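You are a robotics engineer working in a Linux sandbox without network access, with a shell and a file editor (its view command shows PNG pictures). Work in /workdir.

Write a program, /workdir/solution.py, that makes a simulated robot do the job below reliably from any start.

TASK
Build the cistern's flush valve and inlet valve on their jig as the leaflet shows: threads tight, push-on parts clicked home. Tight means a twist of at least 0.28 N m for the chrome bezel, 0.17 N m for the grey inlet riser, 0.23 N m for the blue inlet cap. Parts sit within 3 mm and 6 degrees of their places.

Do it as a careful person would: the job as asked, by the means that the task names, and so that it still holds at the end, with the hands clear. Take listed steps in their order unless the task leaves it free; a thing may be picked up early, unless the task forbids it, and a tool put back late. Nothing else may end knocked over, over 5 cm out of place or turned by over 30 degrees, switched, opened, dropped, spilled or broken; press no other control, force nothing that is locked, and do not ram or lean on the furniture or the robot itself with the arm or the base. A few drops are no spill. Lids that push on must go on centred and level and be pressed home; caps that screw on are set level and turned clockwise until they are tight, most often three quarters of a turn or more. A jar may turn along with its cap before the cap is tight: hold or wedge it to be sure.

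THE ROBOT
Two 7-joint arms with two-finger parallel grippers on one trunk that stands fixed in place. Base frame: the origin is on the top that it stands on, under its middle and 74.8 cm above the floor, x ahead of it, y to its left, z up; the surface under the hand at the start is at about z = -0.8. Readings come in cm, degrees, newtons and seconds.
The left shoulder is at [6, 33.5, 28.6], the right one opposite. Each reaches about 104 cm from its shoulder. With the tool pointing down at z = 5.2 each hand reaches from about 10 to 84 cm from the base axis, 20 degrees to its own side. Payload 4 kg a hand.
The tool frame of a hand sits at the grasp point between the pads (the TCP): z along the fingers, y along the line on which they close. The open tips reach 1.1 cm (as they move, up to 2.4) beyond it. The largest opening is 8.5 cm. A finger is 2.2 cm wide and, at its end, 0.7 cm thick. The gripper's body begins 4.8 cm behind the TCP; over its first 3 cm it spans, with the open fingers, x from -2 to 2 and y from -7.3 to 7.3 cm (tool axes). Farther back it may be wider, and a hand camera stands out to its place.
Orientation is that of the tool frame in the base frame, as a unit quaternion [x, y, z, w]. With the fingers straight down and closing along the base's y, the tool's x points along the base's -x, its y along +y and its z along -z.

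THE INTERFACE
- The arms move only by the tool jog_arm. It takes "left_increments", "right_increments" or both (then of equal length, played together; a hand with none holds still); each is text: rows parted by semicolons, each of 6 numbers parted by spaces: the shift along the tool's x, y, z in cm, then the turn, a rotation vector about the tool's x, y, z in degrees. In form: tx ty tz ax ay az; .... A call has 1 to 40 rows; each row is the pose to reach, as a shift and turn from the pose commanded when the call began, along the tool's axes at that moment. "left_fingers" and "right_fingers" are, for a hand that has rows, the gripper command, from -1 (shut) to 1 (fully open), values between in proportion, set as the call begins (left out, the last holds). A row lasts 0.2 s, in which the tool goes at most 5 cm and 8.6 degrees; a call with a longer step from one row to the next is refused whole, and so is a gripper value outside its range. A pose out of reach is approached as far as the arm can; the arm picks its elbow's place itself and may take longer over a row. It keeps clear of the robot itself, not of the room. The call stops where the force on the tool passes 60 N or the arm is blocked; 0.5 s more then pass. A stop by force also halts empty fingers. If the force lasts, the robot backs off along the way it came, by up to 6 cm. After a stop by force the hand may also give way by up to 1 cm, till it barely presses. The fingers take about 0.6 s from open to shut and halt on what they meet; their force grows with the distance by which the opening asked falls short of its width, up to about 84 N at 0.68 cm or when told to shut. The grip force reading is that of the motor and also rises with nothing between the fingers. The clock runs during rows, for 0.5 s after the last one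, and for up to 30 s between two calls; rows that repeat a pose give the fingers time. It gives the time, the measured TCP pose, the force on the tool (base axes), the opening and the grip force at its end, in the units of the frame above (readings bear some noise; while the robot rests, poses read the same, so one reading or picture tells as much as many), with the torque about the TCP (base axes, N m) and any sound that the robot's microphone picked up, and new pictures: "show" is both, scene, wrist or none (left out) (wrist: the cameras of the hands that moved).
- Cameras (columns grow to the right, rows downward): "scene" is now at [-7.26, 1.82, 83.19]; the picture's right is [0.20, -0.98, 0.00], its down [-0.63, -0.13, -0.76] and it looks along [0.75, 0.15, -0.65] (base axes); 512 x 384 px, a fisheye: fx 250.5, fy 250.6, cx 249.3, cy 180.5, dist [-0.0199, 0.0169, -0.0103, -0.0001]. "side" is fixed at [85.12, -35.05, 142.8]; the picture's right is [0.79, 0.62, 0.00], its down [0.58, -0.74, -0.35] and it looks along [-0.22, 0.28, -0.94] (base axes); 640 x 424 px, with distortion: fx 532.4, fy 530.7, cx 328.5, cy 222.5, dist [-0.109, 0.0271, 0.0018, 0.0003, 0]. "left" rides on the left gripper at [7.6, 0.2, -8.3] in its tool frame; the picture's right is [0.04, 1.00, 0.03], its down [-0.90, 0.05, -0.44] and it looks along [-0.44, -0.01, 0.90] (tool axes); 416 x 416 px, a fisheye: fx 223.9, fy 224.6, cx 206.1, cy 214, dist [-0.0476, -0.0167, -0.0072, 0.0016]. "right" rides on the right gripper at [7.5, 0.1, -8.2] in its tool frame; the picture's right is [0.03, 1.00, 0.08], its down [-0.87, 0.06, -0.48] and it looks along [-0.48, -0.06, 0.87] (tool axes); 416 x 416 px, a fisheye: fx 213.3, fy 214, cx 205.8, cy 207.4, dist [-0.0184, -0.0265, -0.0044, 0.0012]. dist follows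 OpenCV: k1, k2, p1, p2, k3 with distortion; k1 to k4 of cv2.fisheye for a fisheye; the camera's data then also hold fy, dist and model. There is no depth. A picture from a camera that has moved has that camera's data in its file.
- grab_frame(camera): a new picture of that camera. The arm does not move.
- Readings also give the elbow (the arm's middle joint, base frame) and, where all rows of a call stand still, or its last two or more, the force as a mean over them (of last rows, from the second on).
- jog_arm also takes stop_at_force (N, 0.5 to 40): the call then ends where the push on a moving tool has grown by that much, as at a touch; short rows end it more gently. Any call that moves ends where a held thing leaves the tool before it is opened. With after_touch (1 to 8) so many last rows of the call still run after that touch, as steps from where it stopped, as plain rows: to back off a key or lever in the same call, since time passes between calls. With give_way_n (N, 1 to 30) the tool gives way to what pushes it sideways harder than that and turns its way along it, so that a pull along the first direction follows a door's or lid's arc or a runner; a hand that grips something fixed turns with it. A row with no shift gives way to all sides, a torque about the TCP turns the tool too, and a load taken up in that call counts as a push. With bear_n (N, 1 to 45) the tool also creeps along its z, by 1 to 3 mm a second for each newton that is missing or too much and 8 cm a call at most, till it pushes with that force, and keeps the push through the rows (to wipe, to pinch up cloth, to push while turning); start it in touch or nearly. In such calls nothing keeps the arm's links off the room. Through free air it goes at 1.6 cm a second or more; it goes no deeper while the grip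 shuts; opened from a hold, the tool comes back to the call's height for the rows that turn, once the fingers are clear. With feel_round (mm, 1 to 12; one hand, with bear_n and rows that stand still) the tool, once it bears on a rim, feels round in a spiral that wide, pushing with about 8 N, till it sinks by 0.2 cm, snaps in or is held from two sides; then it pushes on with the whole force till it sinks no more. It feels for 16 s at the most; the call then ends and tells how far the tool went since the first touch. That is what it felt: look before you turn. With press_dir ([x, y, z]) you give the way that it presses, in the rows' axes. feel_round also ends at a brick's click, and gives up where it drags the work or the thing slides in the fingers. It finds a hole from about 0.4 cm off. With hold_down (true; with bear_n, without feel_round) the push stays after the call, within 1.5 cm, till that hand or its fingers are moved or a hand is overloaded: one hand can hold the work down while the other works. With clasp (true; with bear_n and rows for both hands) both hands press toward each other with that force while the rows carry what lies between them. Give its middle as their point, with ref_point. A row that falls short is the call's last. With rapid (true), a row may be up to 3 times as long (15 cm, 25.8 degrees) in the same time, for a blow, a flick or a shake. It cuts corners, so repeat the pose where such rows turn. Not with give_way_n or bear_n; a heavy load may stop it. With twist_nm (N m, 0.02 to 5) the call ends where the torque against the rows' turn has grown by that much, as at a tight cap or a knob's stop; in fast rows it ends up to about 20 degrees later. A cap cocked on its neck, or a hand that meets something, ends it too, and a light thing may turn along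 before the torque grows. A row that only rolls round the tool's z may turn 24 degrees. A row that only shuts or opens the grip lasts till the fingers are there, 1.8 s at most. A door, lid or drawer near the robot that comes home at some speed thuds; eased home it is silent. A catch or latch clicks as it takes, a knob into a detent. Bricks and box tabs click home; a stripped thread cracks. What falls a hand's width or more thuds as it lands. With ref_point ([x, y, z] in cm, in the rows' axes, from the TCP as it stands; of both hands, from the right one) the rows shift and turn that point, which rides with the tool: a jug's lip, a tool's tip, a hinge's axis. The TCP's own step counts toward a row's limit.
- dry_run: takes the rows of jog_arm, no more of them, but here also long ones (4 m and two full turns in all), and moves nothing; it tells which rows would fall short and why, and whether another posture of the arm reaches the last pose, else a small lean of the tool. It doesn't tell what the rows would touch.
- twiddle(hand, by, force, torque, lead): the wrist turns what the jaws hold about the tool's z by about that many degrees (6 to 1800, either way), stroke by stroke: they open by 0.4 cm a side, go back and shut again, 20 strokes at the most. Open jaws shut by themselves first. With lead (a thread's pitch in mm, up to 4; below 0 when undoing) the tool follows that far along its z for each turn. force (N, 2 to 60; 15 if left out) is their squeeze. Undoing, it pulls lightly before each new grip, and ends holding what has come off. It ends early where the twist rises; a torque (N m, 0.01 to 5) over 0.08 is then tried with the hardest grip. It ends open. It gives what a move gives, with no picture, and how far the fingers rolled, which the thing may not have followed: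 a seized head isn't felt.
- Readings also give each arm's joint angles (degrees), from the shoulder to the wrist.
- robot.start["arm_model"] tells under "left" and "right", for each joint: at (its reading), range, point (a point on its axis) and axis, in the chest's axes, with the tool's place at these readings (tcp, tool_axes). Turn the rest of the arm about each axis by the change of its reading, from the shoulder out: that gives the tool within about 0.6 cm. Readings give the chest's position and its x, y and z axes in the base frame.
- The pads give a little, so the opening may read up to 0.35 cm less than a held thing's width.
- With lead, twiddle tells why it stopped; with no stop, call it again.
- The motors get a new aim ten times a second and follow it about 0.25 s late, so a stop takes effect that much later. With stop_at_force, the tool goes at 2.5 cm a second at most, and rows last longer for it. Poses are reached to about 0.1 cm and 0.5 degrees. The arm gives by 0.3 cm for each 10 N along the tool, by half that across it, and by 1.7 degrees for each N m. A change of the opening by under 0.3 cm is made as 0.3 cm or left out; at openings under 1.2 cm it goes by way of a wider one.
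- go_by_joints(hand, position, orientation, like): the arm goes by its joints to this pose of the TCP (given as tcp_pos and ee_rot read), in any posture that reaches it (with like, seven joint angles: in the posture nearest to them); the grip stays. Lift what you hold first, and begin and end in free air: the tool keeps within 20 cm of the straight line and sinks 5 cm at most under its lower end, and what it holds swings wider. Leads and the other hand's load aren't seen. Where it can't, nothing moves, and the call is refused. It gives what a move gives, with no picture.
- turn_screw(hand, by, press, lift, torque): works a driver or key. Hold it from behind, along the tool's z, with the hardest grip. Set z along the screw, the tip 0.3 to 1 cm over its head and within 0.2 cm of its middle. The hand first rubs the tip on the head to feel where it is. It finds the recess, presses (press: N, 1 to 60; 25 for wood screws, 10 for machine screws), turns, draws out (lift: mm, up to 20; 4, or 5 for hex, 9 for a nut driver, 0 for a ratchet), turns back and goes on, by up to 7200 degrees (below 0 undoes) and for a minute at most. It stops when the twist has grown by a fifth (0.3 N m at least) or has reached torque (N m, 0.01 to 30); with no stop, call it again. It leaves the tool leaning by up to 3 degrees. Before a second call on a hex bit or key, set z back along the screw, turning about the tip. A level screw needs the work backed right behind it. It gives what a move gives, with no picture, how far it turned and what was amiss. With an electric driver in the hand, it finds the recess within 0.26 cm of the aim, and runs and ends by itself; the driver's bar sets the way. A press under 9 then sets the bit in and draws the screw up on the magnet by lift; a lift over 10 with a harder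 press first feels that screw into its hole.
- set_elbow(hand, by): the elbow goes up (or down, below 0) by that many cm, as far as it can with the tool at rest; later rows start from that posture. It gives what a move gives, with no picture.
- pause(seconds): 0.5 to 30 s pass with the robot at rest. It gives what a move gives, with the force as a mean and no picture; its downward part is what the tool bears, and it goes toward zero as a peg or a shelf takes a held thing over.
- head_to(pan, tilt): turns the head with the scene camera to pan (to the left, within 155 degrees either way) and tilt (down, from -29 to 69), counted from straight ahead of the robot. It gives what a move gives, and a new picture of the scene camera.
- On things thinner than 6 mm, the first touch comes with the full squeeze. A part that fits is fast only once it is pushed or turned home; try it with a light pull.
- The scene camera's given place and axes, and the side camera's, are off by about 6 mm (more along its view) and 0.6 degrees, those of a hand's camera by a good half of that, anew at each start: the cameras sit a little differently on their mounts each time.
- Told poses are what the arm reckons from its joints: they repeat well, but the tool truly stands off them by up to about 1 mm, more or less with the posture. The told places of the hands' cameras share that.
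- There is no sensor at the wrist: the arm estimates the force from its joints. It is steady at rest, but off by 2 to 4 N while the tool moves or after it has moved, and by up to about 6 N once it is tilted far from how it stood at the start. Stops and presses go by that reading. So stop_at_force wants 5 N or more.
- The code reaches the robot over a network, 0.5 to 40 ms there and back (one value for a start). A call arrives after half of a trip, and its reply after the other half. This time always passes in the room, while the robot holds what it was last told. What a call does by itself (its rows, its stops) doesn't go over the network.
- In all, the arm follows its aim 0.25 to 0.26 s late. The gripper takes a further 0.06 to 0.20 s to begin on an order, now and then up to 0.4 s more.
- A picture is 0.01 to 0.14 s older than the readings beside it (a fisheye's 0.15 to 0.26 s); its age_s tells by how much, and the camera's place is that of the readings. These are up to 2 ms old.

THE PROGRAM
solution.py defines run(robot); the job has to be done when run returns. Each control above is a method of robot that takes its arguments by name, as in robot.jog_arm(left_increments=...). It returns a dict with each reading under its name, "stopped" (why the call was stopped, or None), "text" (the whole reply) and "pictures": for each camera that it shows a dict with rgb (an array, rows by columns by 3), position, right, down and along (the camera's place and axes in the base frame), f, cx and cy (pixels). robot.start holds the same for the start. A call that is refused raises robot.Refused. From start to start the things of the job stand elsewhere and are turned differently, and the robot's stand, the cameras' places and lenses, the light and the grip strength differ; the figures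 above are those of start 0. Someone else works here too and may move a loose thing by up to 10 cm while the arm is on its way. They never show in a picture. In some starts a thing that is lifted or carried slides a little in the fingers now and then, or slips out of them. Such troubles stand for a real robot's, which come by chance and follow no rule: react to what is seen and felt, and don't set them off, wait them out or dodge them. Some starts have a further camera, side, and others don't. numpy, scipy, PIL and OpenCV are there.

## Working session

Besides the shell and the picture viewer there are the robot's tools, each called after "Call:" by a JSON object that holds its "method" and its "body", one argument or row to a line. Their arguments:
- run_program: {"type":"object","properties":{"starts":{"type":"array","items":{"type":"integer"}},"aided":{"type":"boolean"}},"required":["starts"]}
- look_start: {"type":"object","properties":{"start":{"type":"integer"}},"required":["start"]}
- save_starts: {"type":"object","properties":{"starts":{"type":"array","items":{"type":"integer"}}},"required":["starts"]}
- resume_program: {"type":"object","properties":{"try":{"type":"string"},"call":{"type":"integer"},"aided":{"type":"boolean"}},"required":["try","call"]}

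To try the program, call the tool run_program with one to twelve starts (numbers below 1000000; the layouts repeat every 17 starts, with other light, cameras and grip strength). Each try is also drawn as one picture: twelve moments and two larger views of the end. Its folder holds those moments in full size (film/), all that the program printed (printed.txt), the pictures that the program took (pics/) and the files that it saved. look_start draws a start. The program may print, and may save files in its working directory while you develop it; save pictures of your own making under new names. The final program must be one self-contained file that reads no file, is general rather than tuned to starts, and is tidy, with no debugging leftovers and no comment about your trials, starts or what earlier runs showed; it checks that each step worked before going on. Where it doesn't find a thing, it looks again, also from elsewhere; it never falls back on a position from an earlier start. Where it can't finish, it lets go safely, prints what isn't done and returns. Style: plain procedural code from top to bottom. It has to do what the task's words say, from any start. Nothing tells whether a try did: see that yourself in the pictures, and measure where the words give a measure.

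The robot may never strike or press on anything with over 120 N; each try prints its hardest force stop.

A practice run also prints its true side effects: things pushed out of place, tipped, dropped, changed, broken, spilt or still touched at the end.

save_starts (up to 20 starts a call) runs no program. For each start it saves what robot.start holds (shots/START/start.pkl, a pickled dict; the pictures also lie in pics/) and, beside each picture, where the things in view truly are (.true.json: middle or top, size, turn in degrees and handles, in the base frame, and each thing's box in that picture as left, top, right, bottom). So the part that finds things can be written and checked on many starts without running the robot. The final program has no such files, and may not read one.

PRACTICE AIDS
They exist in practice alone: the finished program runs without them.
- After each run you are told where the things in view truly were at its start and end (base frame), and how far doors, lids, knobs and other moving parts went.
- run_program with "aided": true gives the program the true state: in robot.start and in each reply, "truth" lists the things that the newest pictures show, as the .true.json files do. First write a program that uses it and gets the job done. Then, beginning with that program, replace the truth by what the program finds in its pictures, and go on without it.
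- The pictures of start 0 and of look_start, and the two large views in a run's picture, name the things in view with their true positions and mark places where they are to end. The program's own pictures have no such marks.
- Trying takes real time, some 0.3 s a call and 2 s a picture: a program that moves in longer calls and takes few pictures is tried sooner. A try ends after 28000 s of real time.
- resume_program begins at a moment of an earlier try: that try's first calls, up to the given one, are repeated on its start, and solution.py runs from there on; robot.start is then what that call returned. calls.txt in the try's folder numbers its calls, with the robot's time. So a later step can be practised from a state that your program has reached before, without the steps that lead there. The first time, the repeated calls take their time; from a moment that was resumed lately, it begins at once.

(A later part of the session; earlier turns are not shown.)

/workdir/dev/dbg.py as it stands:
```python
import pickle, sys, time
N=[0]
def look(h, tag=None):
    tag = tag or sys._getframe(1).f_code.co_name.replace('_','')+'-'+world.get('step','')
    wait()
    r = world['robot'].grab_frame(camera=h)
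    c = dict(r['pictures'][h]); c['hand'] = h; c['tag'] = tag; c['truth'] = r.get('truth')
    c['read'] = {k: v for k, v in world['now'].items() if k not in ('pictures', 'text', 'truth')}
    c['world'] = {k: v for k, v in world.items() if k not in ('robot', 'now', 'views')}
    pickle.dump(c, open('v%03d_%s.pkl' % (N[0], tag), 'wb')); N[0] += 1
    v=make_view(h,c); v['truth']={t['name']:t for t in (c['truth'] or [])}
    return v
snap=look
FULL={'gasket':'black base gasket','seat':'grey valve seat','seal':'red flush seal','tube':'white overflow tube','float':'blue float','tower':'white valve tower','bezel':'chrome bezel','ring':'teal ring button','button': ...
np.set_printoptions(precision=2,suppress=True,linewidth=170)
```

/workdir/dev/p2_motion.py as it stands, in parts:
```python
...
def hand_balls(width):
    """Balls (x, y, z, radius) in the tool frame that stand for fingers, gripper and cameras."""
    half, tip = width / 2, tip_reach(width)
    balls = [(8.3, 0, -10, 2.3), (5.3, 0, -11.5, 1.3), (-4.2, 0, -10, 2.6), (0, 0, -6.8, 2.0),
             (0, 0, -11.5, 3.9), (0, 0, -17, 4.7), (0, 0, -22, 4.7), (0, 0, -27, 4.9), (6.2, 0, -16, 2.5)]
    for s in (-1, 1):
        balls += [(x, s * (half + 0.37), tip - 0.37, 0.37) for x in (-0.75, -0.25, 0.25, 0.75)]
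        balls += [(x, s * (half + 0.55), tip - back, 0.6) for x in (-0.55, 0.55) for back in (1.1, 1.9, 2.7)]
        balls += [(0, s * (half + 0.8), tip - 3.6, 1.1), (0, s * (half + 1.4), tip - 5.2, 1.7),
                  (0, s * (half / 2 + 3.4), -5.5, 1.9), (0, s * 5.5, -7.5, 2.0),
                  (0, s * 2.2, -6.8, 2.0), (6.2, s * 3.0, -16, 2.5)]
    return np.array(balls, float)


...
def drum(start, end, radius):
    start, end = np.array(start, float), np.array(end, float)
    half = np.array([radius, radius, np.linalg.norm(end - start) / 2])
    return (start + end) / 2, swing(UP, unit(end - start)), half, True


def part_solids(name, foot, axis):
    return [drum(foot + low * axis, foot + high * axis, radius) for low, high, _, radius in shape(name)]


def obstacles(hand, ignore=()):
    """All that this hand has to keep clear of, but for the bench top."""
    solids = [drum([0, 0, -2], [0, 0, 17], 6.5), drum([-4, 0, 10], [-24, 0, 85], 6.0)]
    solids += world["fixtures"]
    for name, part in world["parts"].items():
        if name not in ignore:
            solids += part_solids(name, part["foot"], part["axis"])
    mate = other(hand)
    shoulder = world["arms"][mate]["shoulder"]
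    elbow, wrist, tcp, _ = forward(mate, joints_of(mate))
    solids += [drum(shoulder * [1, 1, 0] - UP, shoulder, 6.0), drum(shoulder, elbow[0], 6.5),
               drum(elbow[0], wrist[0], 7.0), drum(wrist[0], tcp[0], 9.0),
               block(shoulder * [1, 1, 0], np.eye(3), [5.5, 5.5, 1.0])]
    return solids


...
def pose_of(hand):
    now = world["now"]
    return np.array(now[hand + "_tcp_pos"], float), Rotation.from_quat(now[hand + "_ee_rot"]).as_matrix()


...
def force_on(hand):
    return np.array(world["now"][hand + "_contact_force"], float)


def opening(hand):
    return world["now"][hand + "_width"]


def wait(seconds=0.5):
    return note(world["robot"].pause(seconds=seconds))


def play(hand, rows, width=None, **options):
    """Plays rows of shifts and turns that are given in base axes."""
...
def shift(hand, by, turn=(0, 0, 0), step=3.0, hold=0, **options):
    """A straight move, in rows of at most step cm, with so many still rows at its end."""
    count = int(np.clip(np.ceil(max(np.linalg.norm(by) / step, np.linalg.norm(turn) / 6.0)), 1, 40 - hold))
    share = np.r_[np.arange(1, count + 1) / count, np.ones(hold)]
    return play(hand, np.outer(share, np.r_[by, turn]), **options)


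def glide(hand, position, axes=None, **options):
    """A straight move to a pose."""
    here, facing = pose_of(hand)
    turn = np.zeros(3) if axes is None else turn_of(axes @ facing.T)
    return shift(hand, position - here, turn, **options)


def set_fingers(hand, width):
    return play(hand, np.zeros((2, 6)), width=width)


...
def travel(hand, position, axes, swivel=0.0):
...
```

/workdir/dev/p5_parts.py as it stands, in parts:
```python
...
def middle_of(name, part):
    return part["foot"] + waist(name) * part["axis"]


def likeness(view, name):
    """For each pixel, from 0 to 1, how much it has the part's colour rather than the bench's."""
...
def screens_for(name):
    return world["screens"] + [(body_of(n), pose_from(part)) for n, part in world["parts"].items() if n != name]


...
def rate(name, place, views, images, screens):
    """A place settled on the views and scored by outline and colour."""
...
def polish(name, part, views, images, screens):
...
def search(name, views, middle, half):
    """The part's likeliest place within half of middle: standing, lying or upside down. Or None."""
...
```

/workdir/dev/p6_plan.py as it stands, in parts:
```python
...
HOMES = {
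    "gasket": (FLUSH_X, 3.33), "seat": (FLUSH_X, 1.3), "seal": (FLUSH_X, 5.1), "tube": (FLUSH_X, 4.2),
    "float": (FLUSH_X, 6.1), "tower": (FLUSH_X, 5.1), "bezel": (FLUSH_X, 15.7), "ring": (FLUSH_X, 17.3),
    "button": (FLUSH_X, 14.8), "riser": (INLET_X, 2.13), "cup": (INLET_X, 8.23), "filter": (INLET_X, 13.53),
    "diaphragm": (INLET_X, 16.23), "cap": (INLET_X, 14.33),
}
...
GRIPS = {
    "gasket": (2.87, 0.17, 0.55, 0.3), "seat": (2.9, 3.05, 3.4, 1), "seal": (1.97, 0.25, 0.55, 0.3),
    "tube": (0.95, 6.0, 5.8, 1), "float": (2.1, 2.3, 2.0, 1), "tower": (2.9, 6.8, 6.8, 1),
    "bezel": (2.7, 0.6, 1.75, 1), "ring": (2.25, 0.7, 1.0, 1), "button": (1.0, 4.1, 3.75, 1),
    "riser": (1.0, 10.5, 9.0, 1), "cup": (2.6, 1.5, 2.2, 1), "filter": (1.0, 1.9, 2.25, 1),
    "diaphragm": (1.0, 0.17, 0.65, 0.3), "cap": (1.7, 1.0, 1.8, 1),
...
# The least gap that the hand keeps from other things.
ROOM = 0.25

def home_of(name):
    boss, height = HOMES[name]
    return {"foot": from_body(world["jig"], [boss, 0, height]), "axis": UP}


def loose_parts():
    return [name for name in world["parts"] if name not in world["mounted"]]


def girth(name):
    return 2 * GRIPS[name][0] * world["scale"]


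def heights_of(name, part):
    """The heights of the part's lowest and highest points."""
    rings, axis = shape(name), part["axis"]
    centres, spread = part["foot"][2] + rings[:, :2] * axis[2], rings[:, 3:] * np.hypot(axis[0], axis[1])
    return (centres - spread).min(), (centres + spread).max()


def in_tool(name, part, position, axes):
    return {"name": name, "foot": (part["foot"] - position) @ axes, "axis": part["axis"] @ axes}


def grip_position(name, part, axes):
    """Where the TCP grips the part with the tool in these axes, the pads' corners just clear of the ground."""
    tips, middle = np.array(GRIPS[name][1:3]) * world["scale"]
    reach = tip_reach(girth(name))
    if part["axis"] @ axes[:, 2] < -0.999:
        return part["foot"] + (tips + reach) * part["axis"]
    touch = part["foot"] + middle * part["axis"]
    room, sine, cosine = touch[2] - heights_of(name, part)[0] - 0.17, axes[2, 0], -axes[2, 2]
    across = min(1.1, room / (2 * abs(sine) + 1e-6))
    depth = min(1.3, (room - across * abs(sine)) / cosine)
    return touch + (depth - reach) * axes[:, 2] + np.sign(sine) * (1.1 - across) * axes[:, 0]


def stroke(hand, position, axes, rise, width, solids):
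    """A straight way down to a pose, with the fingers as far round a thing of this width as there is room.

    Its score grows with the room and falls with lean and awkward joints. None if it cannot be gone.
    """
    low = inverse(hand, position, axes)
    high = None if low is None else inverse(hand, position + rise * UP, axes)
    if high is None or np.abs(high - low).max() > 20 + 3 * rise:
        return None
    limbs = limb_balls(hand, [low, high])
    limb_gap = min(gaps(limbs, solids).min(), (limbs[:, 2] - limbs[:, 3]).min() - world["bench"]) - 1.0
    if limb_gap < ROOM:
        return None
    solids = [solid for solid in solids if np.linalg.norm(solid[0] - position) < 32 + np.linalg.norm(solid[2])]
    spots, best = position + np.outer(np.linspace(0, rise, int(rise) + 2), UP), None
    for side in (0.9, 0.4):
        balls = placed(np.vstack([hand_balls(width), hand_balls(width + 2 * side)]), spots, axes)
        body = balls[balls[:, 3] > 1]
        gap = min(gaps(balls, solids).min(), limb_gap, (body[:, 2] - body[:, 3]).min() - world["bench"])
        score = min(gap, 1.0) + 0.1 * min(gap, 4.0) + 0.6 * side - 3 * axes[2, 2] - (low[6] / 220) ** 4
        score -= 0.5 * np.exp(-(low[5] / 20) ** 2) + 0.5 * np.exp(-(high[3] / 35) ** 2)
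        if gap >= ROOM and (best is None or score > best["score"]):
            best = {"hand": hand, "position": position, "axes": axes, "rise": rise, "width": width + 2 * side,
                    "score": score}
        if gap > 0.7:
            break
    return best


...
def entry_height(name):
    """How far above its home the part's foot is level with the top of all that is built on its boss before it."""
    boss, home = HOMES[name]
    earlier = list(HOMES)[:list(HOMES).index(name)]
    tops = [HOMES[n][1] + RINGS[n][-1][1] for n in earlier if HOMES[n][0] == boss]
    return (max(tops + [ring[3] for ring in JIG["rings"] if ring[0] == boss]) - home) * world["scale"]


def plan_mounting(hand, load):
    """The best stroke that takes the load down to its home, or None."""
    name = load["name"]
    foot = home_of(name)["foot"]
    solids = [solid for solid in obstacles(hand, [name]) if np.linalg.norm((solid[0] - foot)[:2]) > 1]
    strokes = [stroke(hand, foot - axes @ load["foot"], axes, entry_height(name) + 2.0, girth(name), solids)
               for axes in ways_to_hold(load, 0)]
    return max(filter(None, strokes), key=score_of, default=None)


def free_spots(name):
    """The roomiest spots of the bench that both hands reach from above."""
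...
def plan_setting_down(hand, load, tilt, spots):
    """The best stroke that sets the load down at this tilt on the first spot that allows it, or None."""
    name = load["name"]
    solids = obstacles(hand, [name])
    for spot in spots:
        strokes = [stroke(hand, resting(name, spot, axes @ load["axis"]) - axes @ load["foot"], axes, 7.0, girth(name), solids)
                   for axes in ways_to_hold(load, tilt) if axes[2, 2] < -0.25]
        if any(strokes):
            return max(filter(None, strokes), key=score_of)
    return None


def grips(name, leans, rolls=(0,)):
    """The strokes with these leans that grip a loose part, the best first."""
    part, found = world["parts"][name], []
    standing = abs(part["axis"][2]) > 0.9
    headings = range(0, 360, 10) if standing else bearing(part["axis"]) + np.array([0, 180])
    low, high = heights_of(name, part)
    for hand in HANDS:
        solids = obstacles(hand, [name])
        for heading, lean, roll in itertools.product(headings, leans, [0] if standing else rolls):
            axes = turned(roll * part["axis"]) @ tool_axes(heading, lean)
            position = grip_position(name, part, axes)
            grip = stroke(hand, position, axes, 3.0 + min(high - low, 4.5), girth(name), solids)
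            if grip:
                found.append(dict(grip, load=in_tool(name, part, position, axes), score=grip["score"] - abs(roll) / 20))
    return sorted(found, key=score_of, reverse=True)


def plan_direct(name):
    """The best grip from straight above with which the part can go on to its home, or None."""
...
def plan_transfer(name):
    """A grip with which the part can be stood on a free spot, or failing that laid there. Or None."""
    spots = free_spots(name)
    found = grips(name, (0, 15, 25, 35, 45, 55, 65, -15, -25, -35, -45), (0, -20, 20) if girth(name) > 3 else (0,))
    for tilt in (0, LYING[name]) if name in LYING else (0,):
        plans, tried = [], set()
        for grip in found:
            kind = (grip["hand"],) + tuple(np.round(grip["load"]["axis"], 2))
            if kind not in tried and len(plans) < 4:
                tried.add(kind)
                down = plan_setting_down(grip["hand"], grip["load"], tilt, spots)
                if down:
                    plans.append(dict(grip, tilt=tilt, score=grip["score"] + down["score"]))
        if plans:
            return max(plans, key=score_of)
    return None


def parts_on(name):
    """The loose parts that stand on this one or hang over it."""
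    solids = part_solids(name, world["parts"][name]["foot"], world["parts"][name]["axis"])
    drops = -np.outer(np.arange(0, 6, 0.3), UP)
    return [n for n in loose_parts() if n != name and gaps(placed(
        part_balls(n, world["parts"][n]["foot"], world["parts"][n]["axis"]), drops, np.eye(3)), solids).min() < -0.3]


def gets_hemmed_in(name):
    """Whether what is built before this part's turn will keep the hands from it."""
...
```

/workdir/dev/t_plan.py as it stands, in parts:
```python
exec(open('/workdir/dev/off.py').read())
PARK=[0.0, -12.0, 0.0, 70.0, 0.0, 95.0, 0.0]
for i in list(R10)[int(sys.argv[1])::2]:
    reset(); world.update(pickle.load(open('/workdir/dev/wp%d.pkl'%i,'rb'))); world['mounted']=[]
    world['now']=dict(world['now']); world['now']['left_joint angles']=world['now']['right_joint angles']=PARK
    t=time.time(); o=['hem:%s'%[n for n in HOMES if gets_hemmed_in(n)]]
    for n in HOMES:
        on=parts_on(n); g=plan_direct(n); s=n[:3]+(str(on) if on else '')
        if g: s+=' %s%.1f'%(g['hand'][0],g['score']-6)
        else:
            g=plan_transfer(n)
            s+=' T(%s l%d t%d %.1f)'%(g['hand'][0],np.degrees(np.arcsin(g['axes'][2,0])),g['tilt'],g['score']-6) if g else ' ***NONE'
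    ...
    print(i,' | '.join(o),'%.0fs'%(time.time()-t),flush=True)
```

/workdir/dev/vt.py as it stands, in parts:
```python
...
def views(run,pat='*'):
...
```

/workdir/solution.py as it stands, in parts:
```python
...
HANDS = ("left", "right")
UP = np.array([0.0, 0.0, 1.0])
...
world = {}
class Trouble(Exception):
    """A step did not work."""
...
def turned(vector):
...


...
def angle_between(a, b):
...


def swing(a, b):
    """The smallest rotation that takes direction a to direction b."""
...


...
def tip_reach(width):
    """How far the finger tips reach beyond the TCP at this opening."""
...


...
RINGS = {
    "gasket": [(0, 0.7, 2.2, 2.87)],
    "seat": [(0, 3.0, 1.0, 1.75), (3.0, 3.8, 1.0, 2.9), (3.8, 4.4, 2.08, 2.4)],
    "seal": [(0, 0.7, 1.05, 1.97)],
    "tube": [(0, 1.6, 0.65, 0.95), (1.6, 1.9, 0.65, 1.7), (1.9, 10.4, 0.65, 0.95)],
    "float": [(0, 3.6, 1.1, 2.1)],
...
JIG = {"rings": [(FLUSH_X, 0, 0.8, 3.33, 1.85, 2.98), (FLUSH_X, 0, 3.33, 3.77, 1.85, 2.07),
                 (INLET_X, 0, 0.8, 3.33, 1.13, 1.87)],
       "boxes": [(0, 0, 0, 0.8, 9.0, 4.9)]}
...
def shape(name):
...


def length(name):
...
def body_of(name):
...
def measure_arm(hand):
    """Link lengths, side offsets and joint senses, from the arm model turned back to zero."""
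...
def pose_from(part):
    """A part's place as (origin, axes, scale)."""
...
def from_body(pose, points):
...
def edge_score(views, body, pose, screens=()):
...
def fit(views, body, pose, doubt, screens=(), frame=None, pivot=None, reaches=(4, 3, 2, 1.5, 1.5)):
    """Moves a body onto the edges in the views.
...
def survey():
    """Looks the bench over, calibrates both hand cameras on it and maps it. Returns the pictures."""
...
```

```bash
cd /workdir/dev && python3 - <<'EOF'
s=open('p6_plan.py').read()
a=s.index('def grip_position'); b=s.index('def stroke')
s=s[:a]+'''def grip_positions(name, part, axes):
    """Where the TCP can grip the part with the tool in these axes, each with the part's width there.

    The pads' lowest corners stay just clear of the ground. A lying part may also be taken shallower or by its stem.
    """
    radius, tips, middle = np.array(GRIPS[name][:3]) * world["scale"]
    if part["axis"] @ axes[:, 2] < -0.999:
        return [(part["foot"] + (tips + tip_reach(2 * radius)) * part["axis"], 2 * radius)]
    holds, found = [(radius, middle, 9.0)], []
    if abs(part["axis"][2]) < 0.9:
        low, high, _, stem = shape(name)[0]
        holds += [(radius, middle, 0.3)] + [(stem, 0.4 * high, 9.0)] * (name in ("button", "filter"))
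    for radius, along, deepest in holds:
        touch = part["foot"] + along * part["axis"]
        bite = min(deepest, touch[2] - heights_of(name, part)[0] - 0.17 - (radius + 1.15) * abs(axes[2, 1]))
        across = min(1.1, bite / (2 * abs(axes[2, 0]) + 1e-6))
        depth = min(1.3, (bite - across * abs(axes[2, 0])) / -axes[2, 2])
        if bite > 0.25:
            offset = [np.sign(axes[2, 0]) * (1.1 - across), 0, depth - tip_reach(2 * radius)]
            found.append((touch + axes @ offset, 2 * radius))
    return found


'''+s[b:]
s=s.replace('''            position = grip_position(name, part, axes)
            grip = stroke(hand, position, axes, 3.0 + min(high - low, 4.5), girth(name), solids)
            if grip:
                found.append(dict(grip, load=in_tool(name, part, position, axes), score=grip["score"] - abs(roll) / 20))
''','''            for rank, (position, width) in enumerate(grip_positions(name, part, axes)):
                grip = stroke(hand, position, axes, 3.0 + min(high - low, 4.5), width, solids)
                if grip:
                    load = dict(in_tool(part, position, axes), name=name, width=width)
                    found.append(dict(grip, load=load, score=grip["score"] - abs(roll) / 30 - 0.7 * rank))
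                    break
''')
s=s.replace('''def in_tool(name, part, position, axes):
    return {"name": name, "foot"''','''def in_tool(part, position, axes):
    return {"foot"''')
s=s.replace('holds += [(radius, middle, 0.3)] + [(stem, 0.4 * high, 9.0)] * (name in ("button", "filter"))','holds += [(stem, 0.4 * high, 9.0)] * (name in ("button", "filter")) + [(radius, middle, 0.3)]').replace('low, high, _, stem = shape','_, high, _, stem = shape')
s=s.replace('(0, -20, 20) if girth(name) > 3 else (0,))','(0, -15, 15, -30, 30))').replace('ROOM = 0.25','ROOM = 0.15')
s=s.replace('entry_height(name) + 2.0, girth(name), solids)','entry_height(name) + 2.0, load["width"], solids)').replace('axes, 7.0, girth(name), solids)','axes, 7.0, load["width"], solids)')
s=s.replace('''def girth(name):
    return 2 * GRIPS[name][0] * world["scale"]


''','')
s=s.replace('''        if gap >= ROOM and (best''','''        if gap >= ROOM and balls[:, 2].min() > world["bench"] + 0.45 and (best''')
s=s.replace('score = min(gap, 1.0) + 0.1','score = min(gap, 0.4) + min(gap, 1.0) + 0.1')
open('p6_plan.py','w').write(s)
s=open('p2_motion.py').read()
s=s.replace('''def part_solids(name, foot, axis):
    return [drum(foot + low * axis, foot + high * axis, radius) for''','''def part_solids(name, foot, axis, margin=0.0):
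    return [drum(foot + low * axis, foot + high * axis, radius + margin) for''').replace('part_solids(name, part["foot"], part["axis"])','part_solids(name, part["foot"], part["axis"], 0.15)')
s=s.replace('''    half, tip = width / 2, tip_reach(width)
    balls''','''    half, tip = width / 2, tip_reach(width)
    balls''')
open('p2_motion.py','w').write(s)
EOF
cat > p7_handle.py <<'EOF'
# ---------------------------------------------------------------- picking up and setting down

def held_part(hand):
    load, (position, axes) = world["held"][hand], pose_of(hand)
    return {"foot": position + axes @ load["foot"], "axis": axes @ load["axis"]}


def holding(load, part, axes):
    """The pose nearest to these axes in which the tool has the load at the part's place."""
    axes = swing(axes @ load["axis"], part["axis"]) @ axes
    return part["foot"] - axes @ load["foot"], axes


def lower(hand, position, axes=None, force=7.0):
    """Goes down to a pose or until something is in the way. Returns by how much it fell short."""
    glide(hand, position, axes, step=1.0, stop_at_force=force)
    return pose_of(hand)[0][2] - position[2]


def sight(name, views):
    """The loose part's place as close views show it, starting from where it is thought to be."""
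    images, screens = [likeness(view, name) for view in views], screens_for(name)
    return polish(name, rate(name, world["parts"][name], views, images, screens), views, images, screens)


def sight_load(hand, view):
    """Measures in a picture how the load sits in the fingers, where it may have slid or turned."""
    load, (position, axes) = world["held"][hand], pose_of(hand)
    body, pose = body_of(load["name"]), pose_from(held_part(hand))
    pads = position + (tip_reach(load["width"]) - 0.6) * axes[:, 2]
    best = fit([view], body, pose, (0.1, 0.1, 0.02, 0.2, 0.3, 0.2, 0), frame=axes, pivot=pads)
    best_score = edge_score([view], body, best) + 0.07
    for x, z, turn in itertools.product((-0.5, 0, 0.5), (0, 0.5), (-7, 0, 7)):
        guess = (pads + axes @ [x, 0, z] + turned(turn * axes[:, 1]) @ (pose[0] - pads),
                 turned(turn * axes[:, 1]) @ pose[1], pose[2])
        guess = fit([view], body, guess, (0.3, 0.1, 0.3, 0.5, 3, 0.5, 0), frame=axes, pivot=pads, reaches=(6, 4, 3, 2, 1.5))
        score = edge_score([view], body, guess) - 0.003 * angle_between(guess[1][:, 2], pose[1][:, 2])
        if score > best_score:
            best, best_score = guess, score
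    load.update(in_tool({"foot": best[0], "axis": best[1][:, 2]}, position, axes))
    return best_score


def check_grip(hand):
    load = world["held"][hand]
    if abs(opening(hand) - load["width"] + 0.1) > 0.4 or world["now"][hand + "_gripper_force"] < 2.0:
        raise Trouble("the fingers do not hold the %s" % load["name"])


def pick(grip):
    """Takes a part up, after a look at it from just above."""
    hand, load = grip["hand"], dict(grip["load"])
    name = load["name"]
    set_fingers(hand, max(grip["width"], 3.5))
    travel(hand, grip["position"] + grip["rise"] * UP, grip["axes"])
    expected, part = world["parts"][name], sight(name, [look(hand)])
    if part["score"] < 0.25:
        raise Trouble("the %s is not where it was" % name)
    world["parts"][name] = part
    if np.linalg.norm(part["foot"] - expected["foot"]) > 1.0 or angle_between(part["axis"], expected["axis"]) > 12:
        raise Trouble("the %s lies otherwise than it seemed" % name)
    position, axes = holding(load, part, grip["axes"])
    glide(hand, position + (grip["rise"] - 2.0) * UP, axes, width=grip["width"], hold=1)
    if lower(hand, position, axes) > 0.2:
        raise Trouble("something is in the fingers' way at the %s" % name)
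    glide(hand, position, axes)
    set_fingers(hand, load["width"] - GRIPS[name][3])
    world["held"][hand] = dict(load, **in_tool(part, *pose_of(hand)))
    world["held"][hand]["foot"][1] = 0.0
    sight_load(hand, look(hand))
    check_grip(hand)
    del world["parts"][name]
    shift(hand, grip["rise"] * UP, step=1.5)
    check_grip(hand)


def release(hand, width, rise):
    """Opens the fingers and goes up. The part is noted where it was let go."""
    name, part = world["held"][hand]["name"], held_part(hand)
    del world["held"][hand]
    world["parts"][name] = part
    set_fingers(hand, width)
    shift(hand, rise * UP, step=1.5)


def set_down(hand, tilt):
    """Puts the load on a free spot of the bench, its axis so far from upright."""
    load = world["held"][hand]
    name = load["name"]
    down = plan_setting_down(hand, load, tilt, free_spots(name))
    if down is None:
        raise Trouble("there is no place for the %s" % name)
    place = {"foot": down["position"] + down["axes"] @ load["foot"], "axis": down["axes"] @ load["axis"]}
    travel(hand, down["position"] + down["rise"] * UP, down["axes"])
    glide(hand, down["position"] + 2.0 * UP, down["axes"], step=1.5)
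    sight_load(hand, look(hand))
    check_grip(hand)
    position, axes = holding(load, place, down["axes"])
    glide(hand, position + 0.7 * UP, axes)
    lower(hand, position - 0.1 * UP, axes, 5.0)
    release(hand, down["width"], down["rise"])
    world["parts"][name] = place


def transfer(grip):
    pick(grip)
    set_down(grip["hand"], grip["tilt"])


def make_room(name):
    """Moves a loose neighbour that keeps the hands from this part."""
    here = middle_of(name, world["parts"][name])
    apart = {n: np.linalg.norm(middle_of(n, world["parts"][n]) - here) for n in loose_parts() if n != name}
    neighbours, culprits = [n for n in sorted(apart, key=apart.get)[:3] if apart[n] < 25], []
    for neighbour in neighbours:
        part = world["parts"].pop(neighbour)
        culprits += [neighbour] * bool(plan_direct(name) or plan_transfer(name))
        world["parts"][neighbour] = part
    for neighbour in parts_on(name) + culprits + neighbours:
        grip = None if parts_on(neighbour) else plan_transfer(neighbour)
        if grip:
            return transfer(grip)
    raise Trouble("no hand can get at the %s" % name)


def put_aside(name):
    """One step toward having the part stand free. Returns whether it was the part itself that moved."""
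    grip = None if parts_on(name) else plan_transfer(name)
    if grip:
        transfer(grip)
    else:
        make_room(name)
    return bool(grip)


EOF
cat > p8_mount.py <<'EOF'
# ---------------------------------------------------------------- mounting

def stack_on(boss):
    """The boss with all that is built on it, as a body whose origin is under the boss."""
    rings = [(0,) + ring[1:] for ring in JIG["rings"] if ring[0] == boss]
    rings += [(0, 0, low + HOMES[name][1], high + HOMES[name][1], inner, outer)
              for name in world["mounted"] if HOMES[name][0] == boss for low, high, inner, outer in RINGS[name]]
    return {"rings": rings, "boxes": []}


def sight_home(name, view, screens):
    """Where the part's home is in this view, going by the top of the stack that it goes on."""
    boss, height = HOMES[name]
    stack = stack_on(boss)
    top = max(ring[3] for ring in stack["rings"])
    stack["rings"] = [ring for ring in stack["rings"] if ring[3] > top - 4.0]
    pose = (from_body(world["jig"], [boss, 0, 0]), np.eye(3), world["scale"])
    pose = fit([view], stack, pose, (0.15, 0.15, 0.01, 0, 0, 0, 0), screens, reaches=(5, 4, 3, 2, 1.5))
    return {"foot": from_body(pose, [0, 0, height]), "axis": UP, "score": edge_score([view], stack, pose, screens)}


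EOF
cat >> dbg.py <<'EOF'
LOG=open('log.txt','w',buffering=1)
def log(*a): print(*a,file=LOG)
CALLS=[0]
_note=note
def note(r):
    world['now']=r
    fr=[]; f=sys._getframe(1)
    while f and len(fr)<5:
        fr.append(f.f_code.co_name); 
        if 'hand' in f.f_locals and len(fr)<4: world['lasthand']=f.f_locals['hand']
        f=f.f_back
    h=world.get('lasthand','left'); p,R=pose_of(h); L=world['held'].get(h)
    s=''
    if L and 'goal' in world: s='d%s'%np.round(p+R@L['foot']-world['goal'],2)
    log('   %s t%.0f %s'%('<'.join(n for n in fr if n not in('play','shift','run','<module>','w'))[:26],r['clock'],h[0]),p,s,'F',force_on(h),'Tz%.2f'%r[h+'_ft_torque'][2],'w',opening(h),r[h+'_gripper_force'],(r['stopped'] or '')[15:90],('HEARD '+str(r['heard'])) if r.get('heard') else '')
    if r.get('heard'): world.setdefault('sounds',[]).append(r['heard'])
    return _note(r)
def tr(v,name,part=None):
    t=v['truth'].get(FULL[name])
    if t: log('  TRUTH',name,t['centre'],'tilt',t.get('tilt'),'yaw',t.get('yaw'),t.get('foot_top_z',t.get('top_z')),'h%.2f'%((t['centre'][2]-length(name)/2-world['bench'])/world['scale']), ('err %s'%(part['foot']+part['axis']*length(name)/2-t['centre'])) if part else '')
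_sight=sight
def sight(name,views):
    e=world['parts'][name]; p=_sight(name,views); log(' sight',name,p['foot']-e['foot'],p['axis'],'score %.2f'%p['score']); tr(views[0],name,p); return p
_sight_load=sight_load
def sight_load(hand,view):
    L=world['held'][hand]; f,a=L['foot'].copy(),L['axis'].copy(); s=_sight_load(hand,view)
    log(' load',L['name'],L['foot'],'moved',L['foot']-f,(L['axis']-a)*57,'score %.2f'%s); tr(view,L['name'],held_part(hand)); return s
EOF
cat > e7.py <<'EOF'
PRESS={'gasket':4.3,'seat':3.8,'seal':2.2,'tube':0.9,'float':2.5,'tower':2.1,'ring':2.5,'button':0,'cup':3.0,'filter':0.8,'diaphragm':0}
def mount_part(hand):
    load=world['held'][hand]; name=load['name']; down=plan_mounting(hand,load); world['sounds']=[]
    travel(hand,down['position']+(down['rise']+1)*UP,down['axes'])
    v=look(hand); sight_load(hand,v); check_grip(hand)
    home=sight_home(name,v,[(body_of(name),pose_from(held_part(hand)))]); world['goal']=home['foot']
    log(' home',name,home['foot']-home_of(name)['foot'],home['score'])
    position,axes=holding(load,home,down['axes'])
    glide(hand,position+(entry_height(name)+0.4)*UP,axes,hold=1); glide(hand,position+(entry_height(name)+0.3)*UP,axes)
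    short=lower(hand,position-0.4*UP,axes,6)-0.4; wait(); o=[name,'stop %.2f'%short,str(world['sounds'])]
    v=look(hand); tr(v,name,held_part(hand))
    if short>entry_height(name)-0.2 and name not in('seal',):
        r=play(hand,np.zeros((3,6)),bear_n=8,feel_round=3); log(r['text'][:400]); o+=['feel %.2f'%(pose_of(hand)[0][2]-position[2])]
    if name in('bezel','riser','cap'):
        play(hand,np.zeros((6,6)),bear_n=6); part=held_part(hand); world['held'].clear()
        for k in range(2):
            r=note(world['robot'].twiddle(hand=hand,by=900,force=20,torque={'bezel':.36,'riser':.23,'cap':.30}[name],lead=3)); log(r['text'][:500]); log({k:v for k,v in r.items() if not any(w in k for w in ('left','right','chest','head','pictures','text','truth','clock','taken')) and v})
            v=look(hand); tr(v,name)
    else:
        if name not in('gasket','seal','diaphragm'):
          for f in (10,18,26):
            if 'snap' in str(world['sounds']): break
            play(hand,np.zeros((6,6)),bear_n=f); o+=['b%d %.2f'%(f,pose_of(hand)[0][2]-position[2])]
        o+=[str(world['sounds'])]; world['held'].clear()
    set_fingers(hand,down['width']); top=home['foot']+length(name)*UP
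    glide(hand,np.r_[top[:2],max(top[2],home['foot'][2]+entry_height(name))+4.5]); v=look(hand); tr(v,name); 
    t=v['truth'].get(FULL[name]); o+=['h%.2f'%((t['centre'][2]-length(name)/2-world['bench'])/world['scale'])] if t else []
    if name in PRESS and not (world['sounds'] and 'snap' in str(world['sounds'][-1])):
        pw=PRESS[name]*world['scale']; set_fingers(hand,pw); z=top+tip_reach(pw)*UP; lower(hand,z-0.6*UP,None,6); o+=['touch %.2f'%(pose_of(hand)[0][2]-z[2])]
        for f in (10,20,32,45):
            play(hand,np.zeros((6,6)),bear_n=f); o+=['p%d %.2f'%(f,pose_of(hand)[0][2]-z[2])]
            if world['sounds'] and 'snap' in str(world['sounds'][-1]): break
        glide(hand,np.r_[top[:2],max(top[2],home['foot'][2]+entry_height(name))+5.5]); set_fingers(hand,6); v=look(hand); tr(v,name)
        t=v['truth'].get(FULL[name]); o+=['h%.2f'%((t['centre'][2]-length(name)/2-world['bench'])/world['scale'])] if t else []
    log('RESULT',*o,world['sounds']); world['parts'][name]=home_of(name); world['mounted'].append(name); del world['goal']
def run(robot):
    world.update(robot=robot, now=robot.start, held={}, parts={}, mounted=[], bench=-0.4, scale=0.97, mounts={h:np.zeros(6) for h in HANDS})
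    world['arms']={h:measure_arm(h) for h in HANDS}
    V=survey()
    for n in SEARCH_ORDER: world['parts'][n]=search(n,V,world['jig'][0],55)
    log('SURVEY',world['mounts'],world['bench'],world['scale'],{n:round(p['score'],2) for n,p in world['parts'].items()})
    pickle.dump({k: v for k, v in world.items() if k not in ('robot', 'now')},open('world.pkl','wb'))
    try:
        for n in HOMES:
            while gets_hemmed_in(n): world['step']=n; put_aside(n)
        for n in HOMES:
            world['step']=n; log('STEP',n)
            for k in range(4):
                g=None if parts_on(n) else plan_direct(n)
                if g: break
                put_aside(n)
            pick(g); mount_part(g['hand'])
    except Trouble as e:
        print('TROUBLE',world['step'],e); log('TROUBLE',e); look(world['lasthand'])
EOF
cat > mk.sh <<'EOF'
cd /workdir/dev; cat p[0-9]*.py "$@" > ../solution.py; python3 -m py_compile ../solution.py && echo built $(wc -l < ../solution.py)
EOF
sh mk.sh dbg.py e7.py
export OMP_NUM_THREADS=1 OPENBLAS_NUM_THREADS=1 && (python3 t_plan.py 0 > /tmp/a0.txt 2>&1 & python3 t_plan.py 1 > /tmp/a1.txt 2>&1; wait; cat /tmp/a0.txt /tmp/a1.txt | sed -E 's/\| [a-z]{3} [lr]4\.[0-9] //g')
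```

```text
built 1594
0 hem:[] | tow T(r l24 t0 0.8) | bez T(l l45 t0 2.3) | but T(l l-14 t90 2.8) | ris T(l l14 t0 4.3) | dia T(r l-14 t0 4.0) | cap T(l l14 t0 4.0) 8s
2 hem:[] | flo T(r l-14 t0 3.9) | tow T(l l-35 t0 2.4) | bez T(r l24 t0 3.4) 6s
5 hem:[] | sea T(r l14 t0 4.0) | flo T(r l24 t0 3.6) | tow T(l l-24 t0 2.5) | dia T(l l-14 t0 3.9) 6s
8 hem:[] | tow T(l l-25 t0 2.6) | bez l3.5 | rin T(l l14 t0 4.0) | ris T(l l14 t0 4.1) | fil T(l l24 t0 3.7) | dia T(r l14 t0 3.7) 7s
13 hem:[] | flo T(l l-14 t0 4.0) | tow T(l l-35 t0 2.0) | bez T(r l14 t0 4.0) | fil T(l l-24 t0 2.5) 7s
15 hem:['filter'] | gas['button'] l4.2 | tow T(l l-29 t0 0.8) | fil ***NONE | cap T(l l-14 t0 4.2) 9s
1 hem:[] | sea T(r l-14 t0 4.2) | tow T(l l-14 t0 1.1) 5s
4 hem:[] | tow T(l l-21 t0 1.1) | bez T(r l25 t0 3.5) 6s
7 hem:[] | tow T(r l-35 t0 2.4) | rin T(l l14 t0 4.1) | ris T(l l14 t0 4.4) | fil T(l l14 t0 3.9) | dia T(r l-25 t0 3.5) | cap T(l l25 t0 3.6) 7s
10 hem:[] | tub T(r l14 t0 4.2) | flo ***NONE | tow T(l l45 t0 2.7) | bez T(l l-14 t0 4.0) | but T(l l-14 t0 4.3) 7s
14 hem:[] | flo T(l l-14 t0 4.1) | tow T(r l-35 t0 2.6) | ris T(r l14 t0 4.2) 8s
16 hem:[] | gas T(l l-25 t0 3.8) | tow T(l l-35 t0 2.4) | but r3.8 6s
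```

Call:
{"method": "run_program", "body": {
  "starts": [1,4,3,14],
  "aided": true
}}

```text
start 1: the program ran to its end; ended at 199 s after 80 calls; force stops 0; side effects: cw base ring is still touched; picture: runs/012_start1/film.png
truly, at the start (base frame, cm): black base gasket middle [38.3, -13.7, -0.4]; red flush seal middle [16.2, 26.5, -0.4]; white overflow tube middle [21.9, 10.9, 4.1], turned -35.0 degrees; blue float middle [30.4, 25.8, 0.9], turned -93.0 degrees; green centre button middle [43.8, 1.0, 1.5], turned 151.0 degrees; black float cup middle [17.2, -6.6, 1.1], turned 90.0 degrees; yellow inlet filter middle [26.2, -32.0, 0.7], turned 76.0 degrees; orange diaphragm middle [25.0, -20.6, -0.4], turned 47.0 degrees; grey valve seat middle [45.3, 28.1, 1.3], turned -49.0 degrees; white valve tower middle [28.5, 41.2, 1.9], turned -47.0 degrees; chrome bezel middle [45.4, 39.2, 0.2], turned 86.0 degrees; teal ring button middle [32.1, -22.1, -0.1], turned 90.0 degrees; grey inlet riser middle [42.4, -27.4, 7.2], turned -86.0 degrees; blue inlet cap middle [13.8, -18.6, 0.7], turned 144.0 degrees; leaflet middle [60.0, -12.4, 12.9], turned -90.0 degrees
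truly, at the end (base frame, cm): black base gasket middle [38.4, -13.8, -0.4]; red flush seal middle [16.2, 26.5, -0.4]; white overflow tube middle [21.9, 10.9, 4.1], turned -35.0 degrees; blue float middle [30.4, 25.8, 0.9], turned -93.0 degrees; green centre button middle [43.8, 1.0, 1.5], turned 151.0 degrees; black float cup middle [17.2, -6.6, 1.1], turned 90.0 degrees; yellow inlet filter middle [26.2, -32.0, 0.7], turned 76.0 degrees; orange diaphragm middle [25.0, -20.6, -0.4], turned 47.0 degrees; grey valve seat middle [45.3, 28.1, 1.3], turned -49.0 degrees; white valve tower middle [28.5, 41.2, 1.9], turned -47.0 degrees; chrome bezel middle [45.4, 39.2, 0.2], turned 86.0 degrees; teal ring button middle [32.1, -22.1, -0.1], turned 90.0 degrees; grey inlet riser middle [42.4, -27.4, 7.2], turned -86.0 degrees; blue inlet cap middle [13.8, -18.6, 0.7], turned 144.0 degrees; leaflet middle [60.0, -12.4, 12.9], turned -90.0 degrees
TROUBLE gasket the fingers do not hold the gasket

start 4: the program ran to its end; ended at 230 s after 102 calls; force stops 0; side effects: cw base ring is still touched; picture: runs/012_start4/film.png
truly, at the start (base frame, cm): black base gasket middle [41.1, -25.6, 0.1]; red flush seal middle [55.8, -18.9, 0.1]; white overflow tube middle [47.7, -24.5, 4.8], turned 7.0 degrees; blue float middle [66.6, 3.0, 1.5], turned -180.0 degrees; green centre button middle [58.4, -8.3, 2.2], turned -15.0 degrees; black float cup middle [23.8, -1.4, 1.7], turned -108.0 degrees; yellow inlet filter middle [30.4, -7.2, 1.3], turned -89.0 degrees; orange diaphragm middle [20.0, -28.6, 0.1], turned 151.0 degrees; grey valve seat middle [69.1, -11.4, 1.9], turned 135.0 degrees; white valve tower middle [48.0, -1.0, 2.6], turned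 73.0 degrees; chrome bezel middle [88.3, -21.1, 0.8], turned 37.0 degrees; teal ring button middle [33.8, 3.2, 0.4], turned -177.0 degrees; grey inlet riser middle [19.0, -16.7, 8.2], turned 167.0 degrees; blue inlet cap middle [16.1, -5.4, 1.3], turned 72.0 degrees; leaflet middle [45.0, -41.4, 12.6], turned 168.0 degrees
truly, at the end (base frame, cm): black base gasket middle [41.0, -25.5, 0.1]; red flush seal middle [55.8, -18.9, 0.1]; white overflow tube middle [15.0, 7.9, 4.8], turned -118.0 degrees; blue float middle [66.6, 3.0, 1.5], turned -180.0 degrees; green centre button middle [58.4, -8.3, 2.2], turned -15.0 degrees; black float cup middle [23.8, -1.4, 1.7], turned -108.0 degrees; yellow inlet filter middle [30.4, -7.2, 1.3], turned -89.0 degrees; orange diaphragm middle [20.0, -28.6, 0.1], turned 151.0 degrees; grey valve seat middle [69.1, -11.4, 1.9], turned 135.0 degrees; white valve tower middle [48.0, -1.0, 2.6], turned 73.0 degrees; chrome bezel middle [88.3, -21.1, 0.8], turned 37.0 degrees; teal ring button middle [33.8, 3.2, 0.4], turned -177.0 degrees; grey inlet riser middle [19.0, -16.7, 8.2], turned 167.0 degrees; blue inlet cap middle [16.1, -5.4, 1.3], turned 72.0 degrees; leaflet middle [45.0, -41.4, 12.6], turned 168.0 degrees
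TROUBLE gasket the fingers do not hold the gasket

start 3: the program ran to its end; ended at 206 s after 82 calls; force stops 0; side effects: cw base ring is still touched; picture: runs/012_start3/film.png
truly, at the start (base frame, cm): black base gasket middle [17.8, -11.6, 0.1]; red flush seal middle [45.9, -4.0, 0.1]; white overflow tube middle [25.3, -14.4, 4.8], turned -117.0 degrees; blue float middle [58.7, 18.3, 1.5], turned 134.0 degrees; green centre button middle [30.0, -9.8, 2.9], turned 168.0 degrees; black float cup middle [23.6, 31.7, 1.7], turned -77.0 degrees; yellow inlet filter middle [53.5, -32.0, 1.3], turned -53.0 degrees; orange diaphragm middle [23.0, -16.4, 0.1], turned 75.0 degrees; grey valve seat middle [20.0, -1.5, 1.9], turned -162.0 degrees; white valve tower middle [43.0, 37.1, 2.6], turned -46.0 degrees; chrome bezel middle [25.2, 4.9, 0.8], turned -18.0 degrees; teal ring button middle [13.2, 8.8, 0.4], turned 30.0 degrees; grey inlet riser middle [44.3, -29.3, 8.2], turned -90.0 degrees; blue inlet cap middle [47.1, -45.8, 1.3], turned 73.0 degrees; leaflet middle [59.7, -7.6, 12.2], turned -95.0 degrees
truly, at the end (base frame, cm): black base gasket middle [17.9, -11.5, 0.1]; red flush seal middle [45.9, -4.0, 0.1]; white overflow tube middle [25.3, -14.4, 4.8], turned -117.0 degrees; blue float middle [58.7, 18.3, 1.5], turned 134.0 degrees; green centre button middle [30.0, -9.8, 2.9], turned 168.0 degrees; black float cup middle [23.6, 31.7, 1.7], turned -77.0 degrees; yellow inlet filter middle [53.5, -32.0, 1.3], turned -53.0 degrees; orange diaphragm middle [23.0, -16.4, 0.1], turned 75.0 degrees; grey valve seat middle [20.0, -1.5, 1.9], turned -162.0 degrees; white valve tower middle [43.0, 37.1, 2.6], turned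 -46.0 degrees; chrome bezel middle [25.2, 4.9, 0.8], turned -18.0 degrees; teal ring button middle [13.2, 8.8, 0.4], turned 30.0 degrees; grey inlet riser middle [44.3, -29.3, 8.2], turned -90.0 degrees; blue inlet cap middle [47.1, -45.8, 1.3], turned 73.0 degrees; leaflet middle [59.7, -7.6, 12.2], turned -95.0 degrees
TROUBLE gasket the fingers do not hold the gasket

start 14: the program crashed; ended at 131 s after 57 calls; force stops 1, the hardest at 60 N; side effects: none; picture: runs/012_start14/film.png
truly, at the start (base frame, cm): black base gasket middle [34.3, -23.6, -0.4]; red flush seal middle [43.2, 2.9, -0.4]; white overflow tube middle [18.8, -6.7, 4.4], turned 127.0 degrees; blue float middle [10.4, -4.7, 1.0], turned 142.0 degrees; green centre button middle [37.3, -0.9, 1.7], turned -136.0 degrees; black float cup middle [45.6, -16.8, 1.2], turned -84.0 degrees; yellow inlet filter middle [55.0, -26.8, 0.9], turned -84.0 degrees; orange diaphragm middle [53.1, -19.3, -0.3], turned 73.0 degrees; grey valve seat middle [38.9, -15.1, 1.4], turned 115.0 degrees; white valve tower middle [19.5, 19.3, 2.1], turned -179.0 degrees; chrome bezel middle [17.9, 0.5, 0.3], turned -16.0 degrees; teal ring button middle [60.2, -15.9, 0.0], turned -101.0 degrees; grey inlet riser middle [72.4, -4.0, 7.7], turned -14.0 degrees; blue inlet cap middle [67.8, -17.0, 0.9], turned -9.0 degrees; leaflet middle [62.6, 17.8, 11.6], turned -18.0 degrees
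truly, at the end (base frame, cm): black base gasket middle [34.3, -23.6, -0.4]; red flush seal middle [43.2, 2.9, -0.4]; white overflow tube middle [18.8, -6.7, 4.4], turned 127.0 degrees; blue float middle [10.4, -4.7, 1.0], turned 142.0 degrees; green centre button middle [37.3, -0.9, 1.7], turned -136.0 degrees; black float cup middle [45.6, -16.8, 1.2], turned -84.0 degrees; yellow inlet filter middle [55.0, -26.8, 0.9], turned -84.0 degrees; orange diaphragm middle [53.1, -19.3, -0.3], turned 73.0 degrees; grey valve seat middle [38.9, -15.1, 1.4], turned 115.0 degrees; white valve tower middle [19.5, 19.3, 2.1], turned -179.0 degrees; chrome bezel middle [17.9, 0.5, 0.3], turned -16.0 degrees; teal ring button middle [60.2, -15.9, 0.0], turned -101.0 degrees; grey inlet riser middle [72.4, -4.0, 7.7], turned -14.0 degrees; blue inlet cap middle [67.8, -17.0, 0.9], turned -9.0 degrees
Traceback (most recent call last):
  File "solution.py", line 1579, in run
    V=survey()
  File "solution.py", line 878, in survey
    views[hand] += close_ups(hand, jig[0])
                   ~~~~~~~~~^^^^^^^^^^^^^^
  File "solution.py", line 858, in close_ups
    travel(hand, spot - distance * axes[:, 2], axes)
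    ~~~~~~^^^^^^^^^^^^^^^^^^^^^^^^^^^^^^^^^^^^^^^^^^
  File "solution.py", line 414, in travel
    route(hand, goal)
    ~~~~~^^^^^^^^^^^^
  File "solution.py", line 399, in route
    go_joints(hand, b)
    ~~~~~~~~~^^^^^^^^^
  File "solution.py", line 361, in go_joints
    raise Trouble("the arm was stopped on its way: %s" % reply["stopped"])
<run_path>.Trouble: the arm was stopped on its way: stopped (left hand): the force on the tool passed its limit at 60 N (the readings are from after the stop); the commanded pose is now the measured one
```

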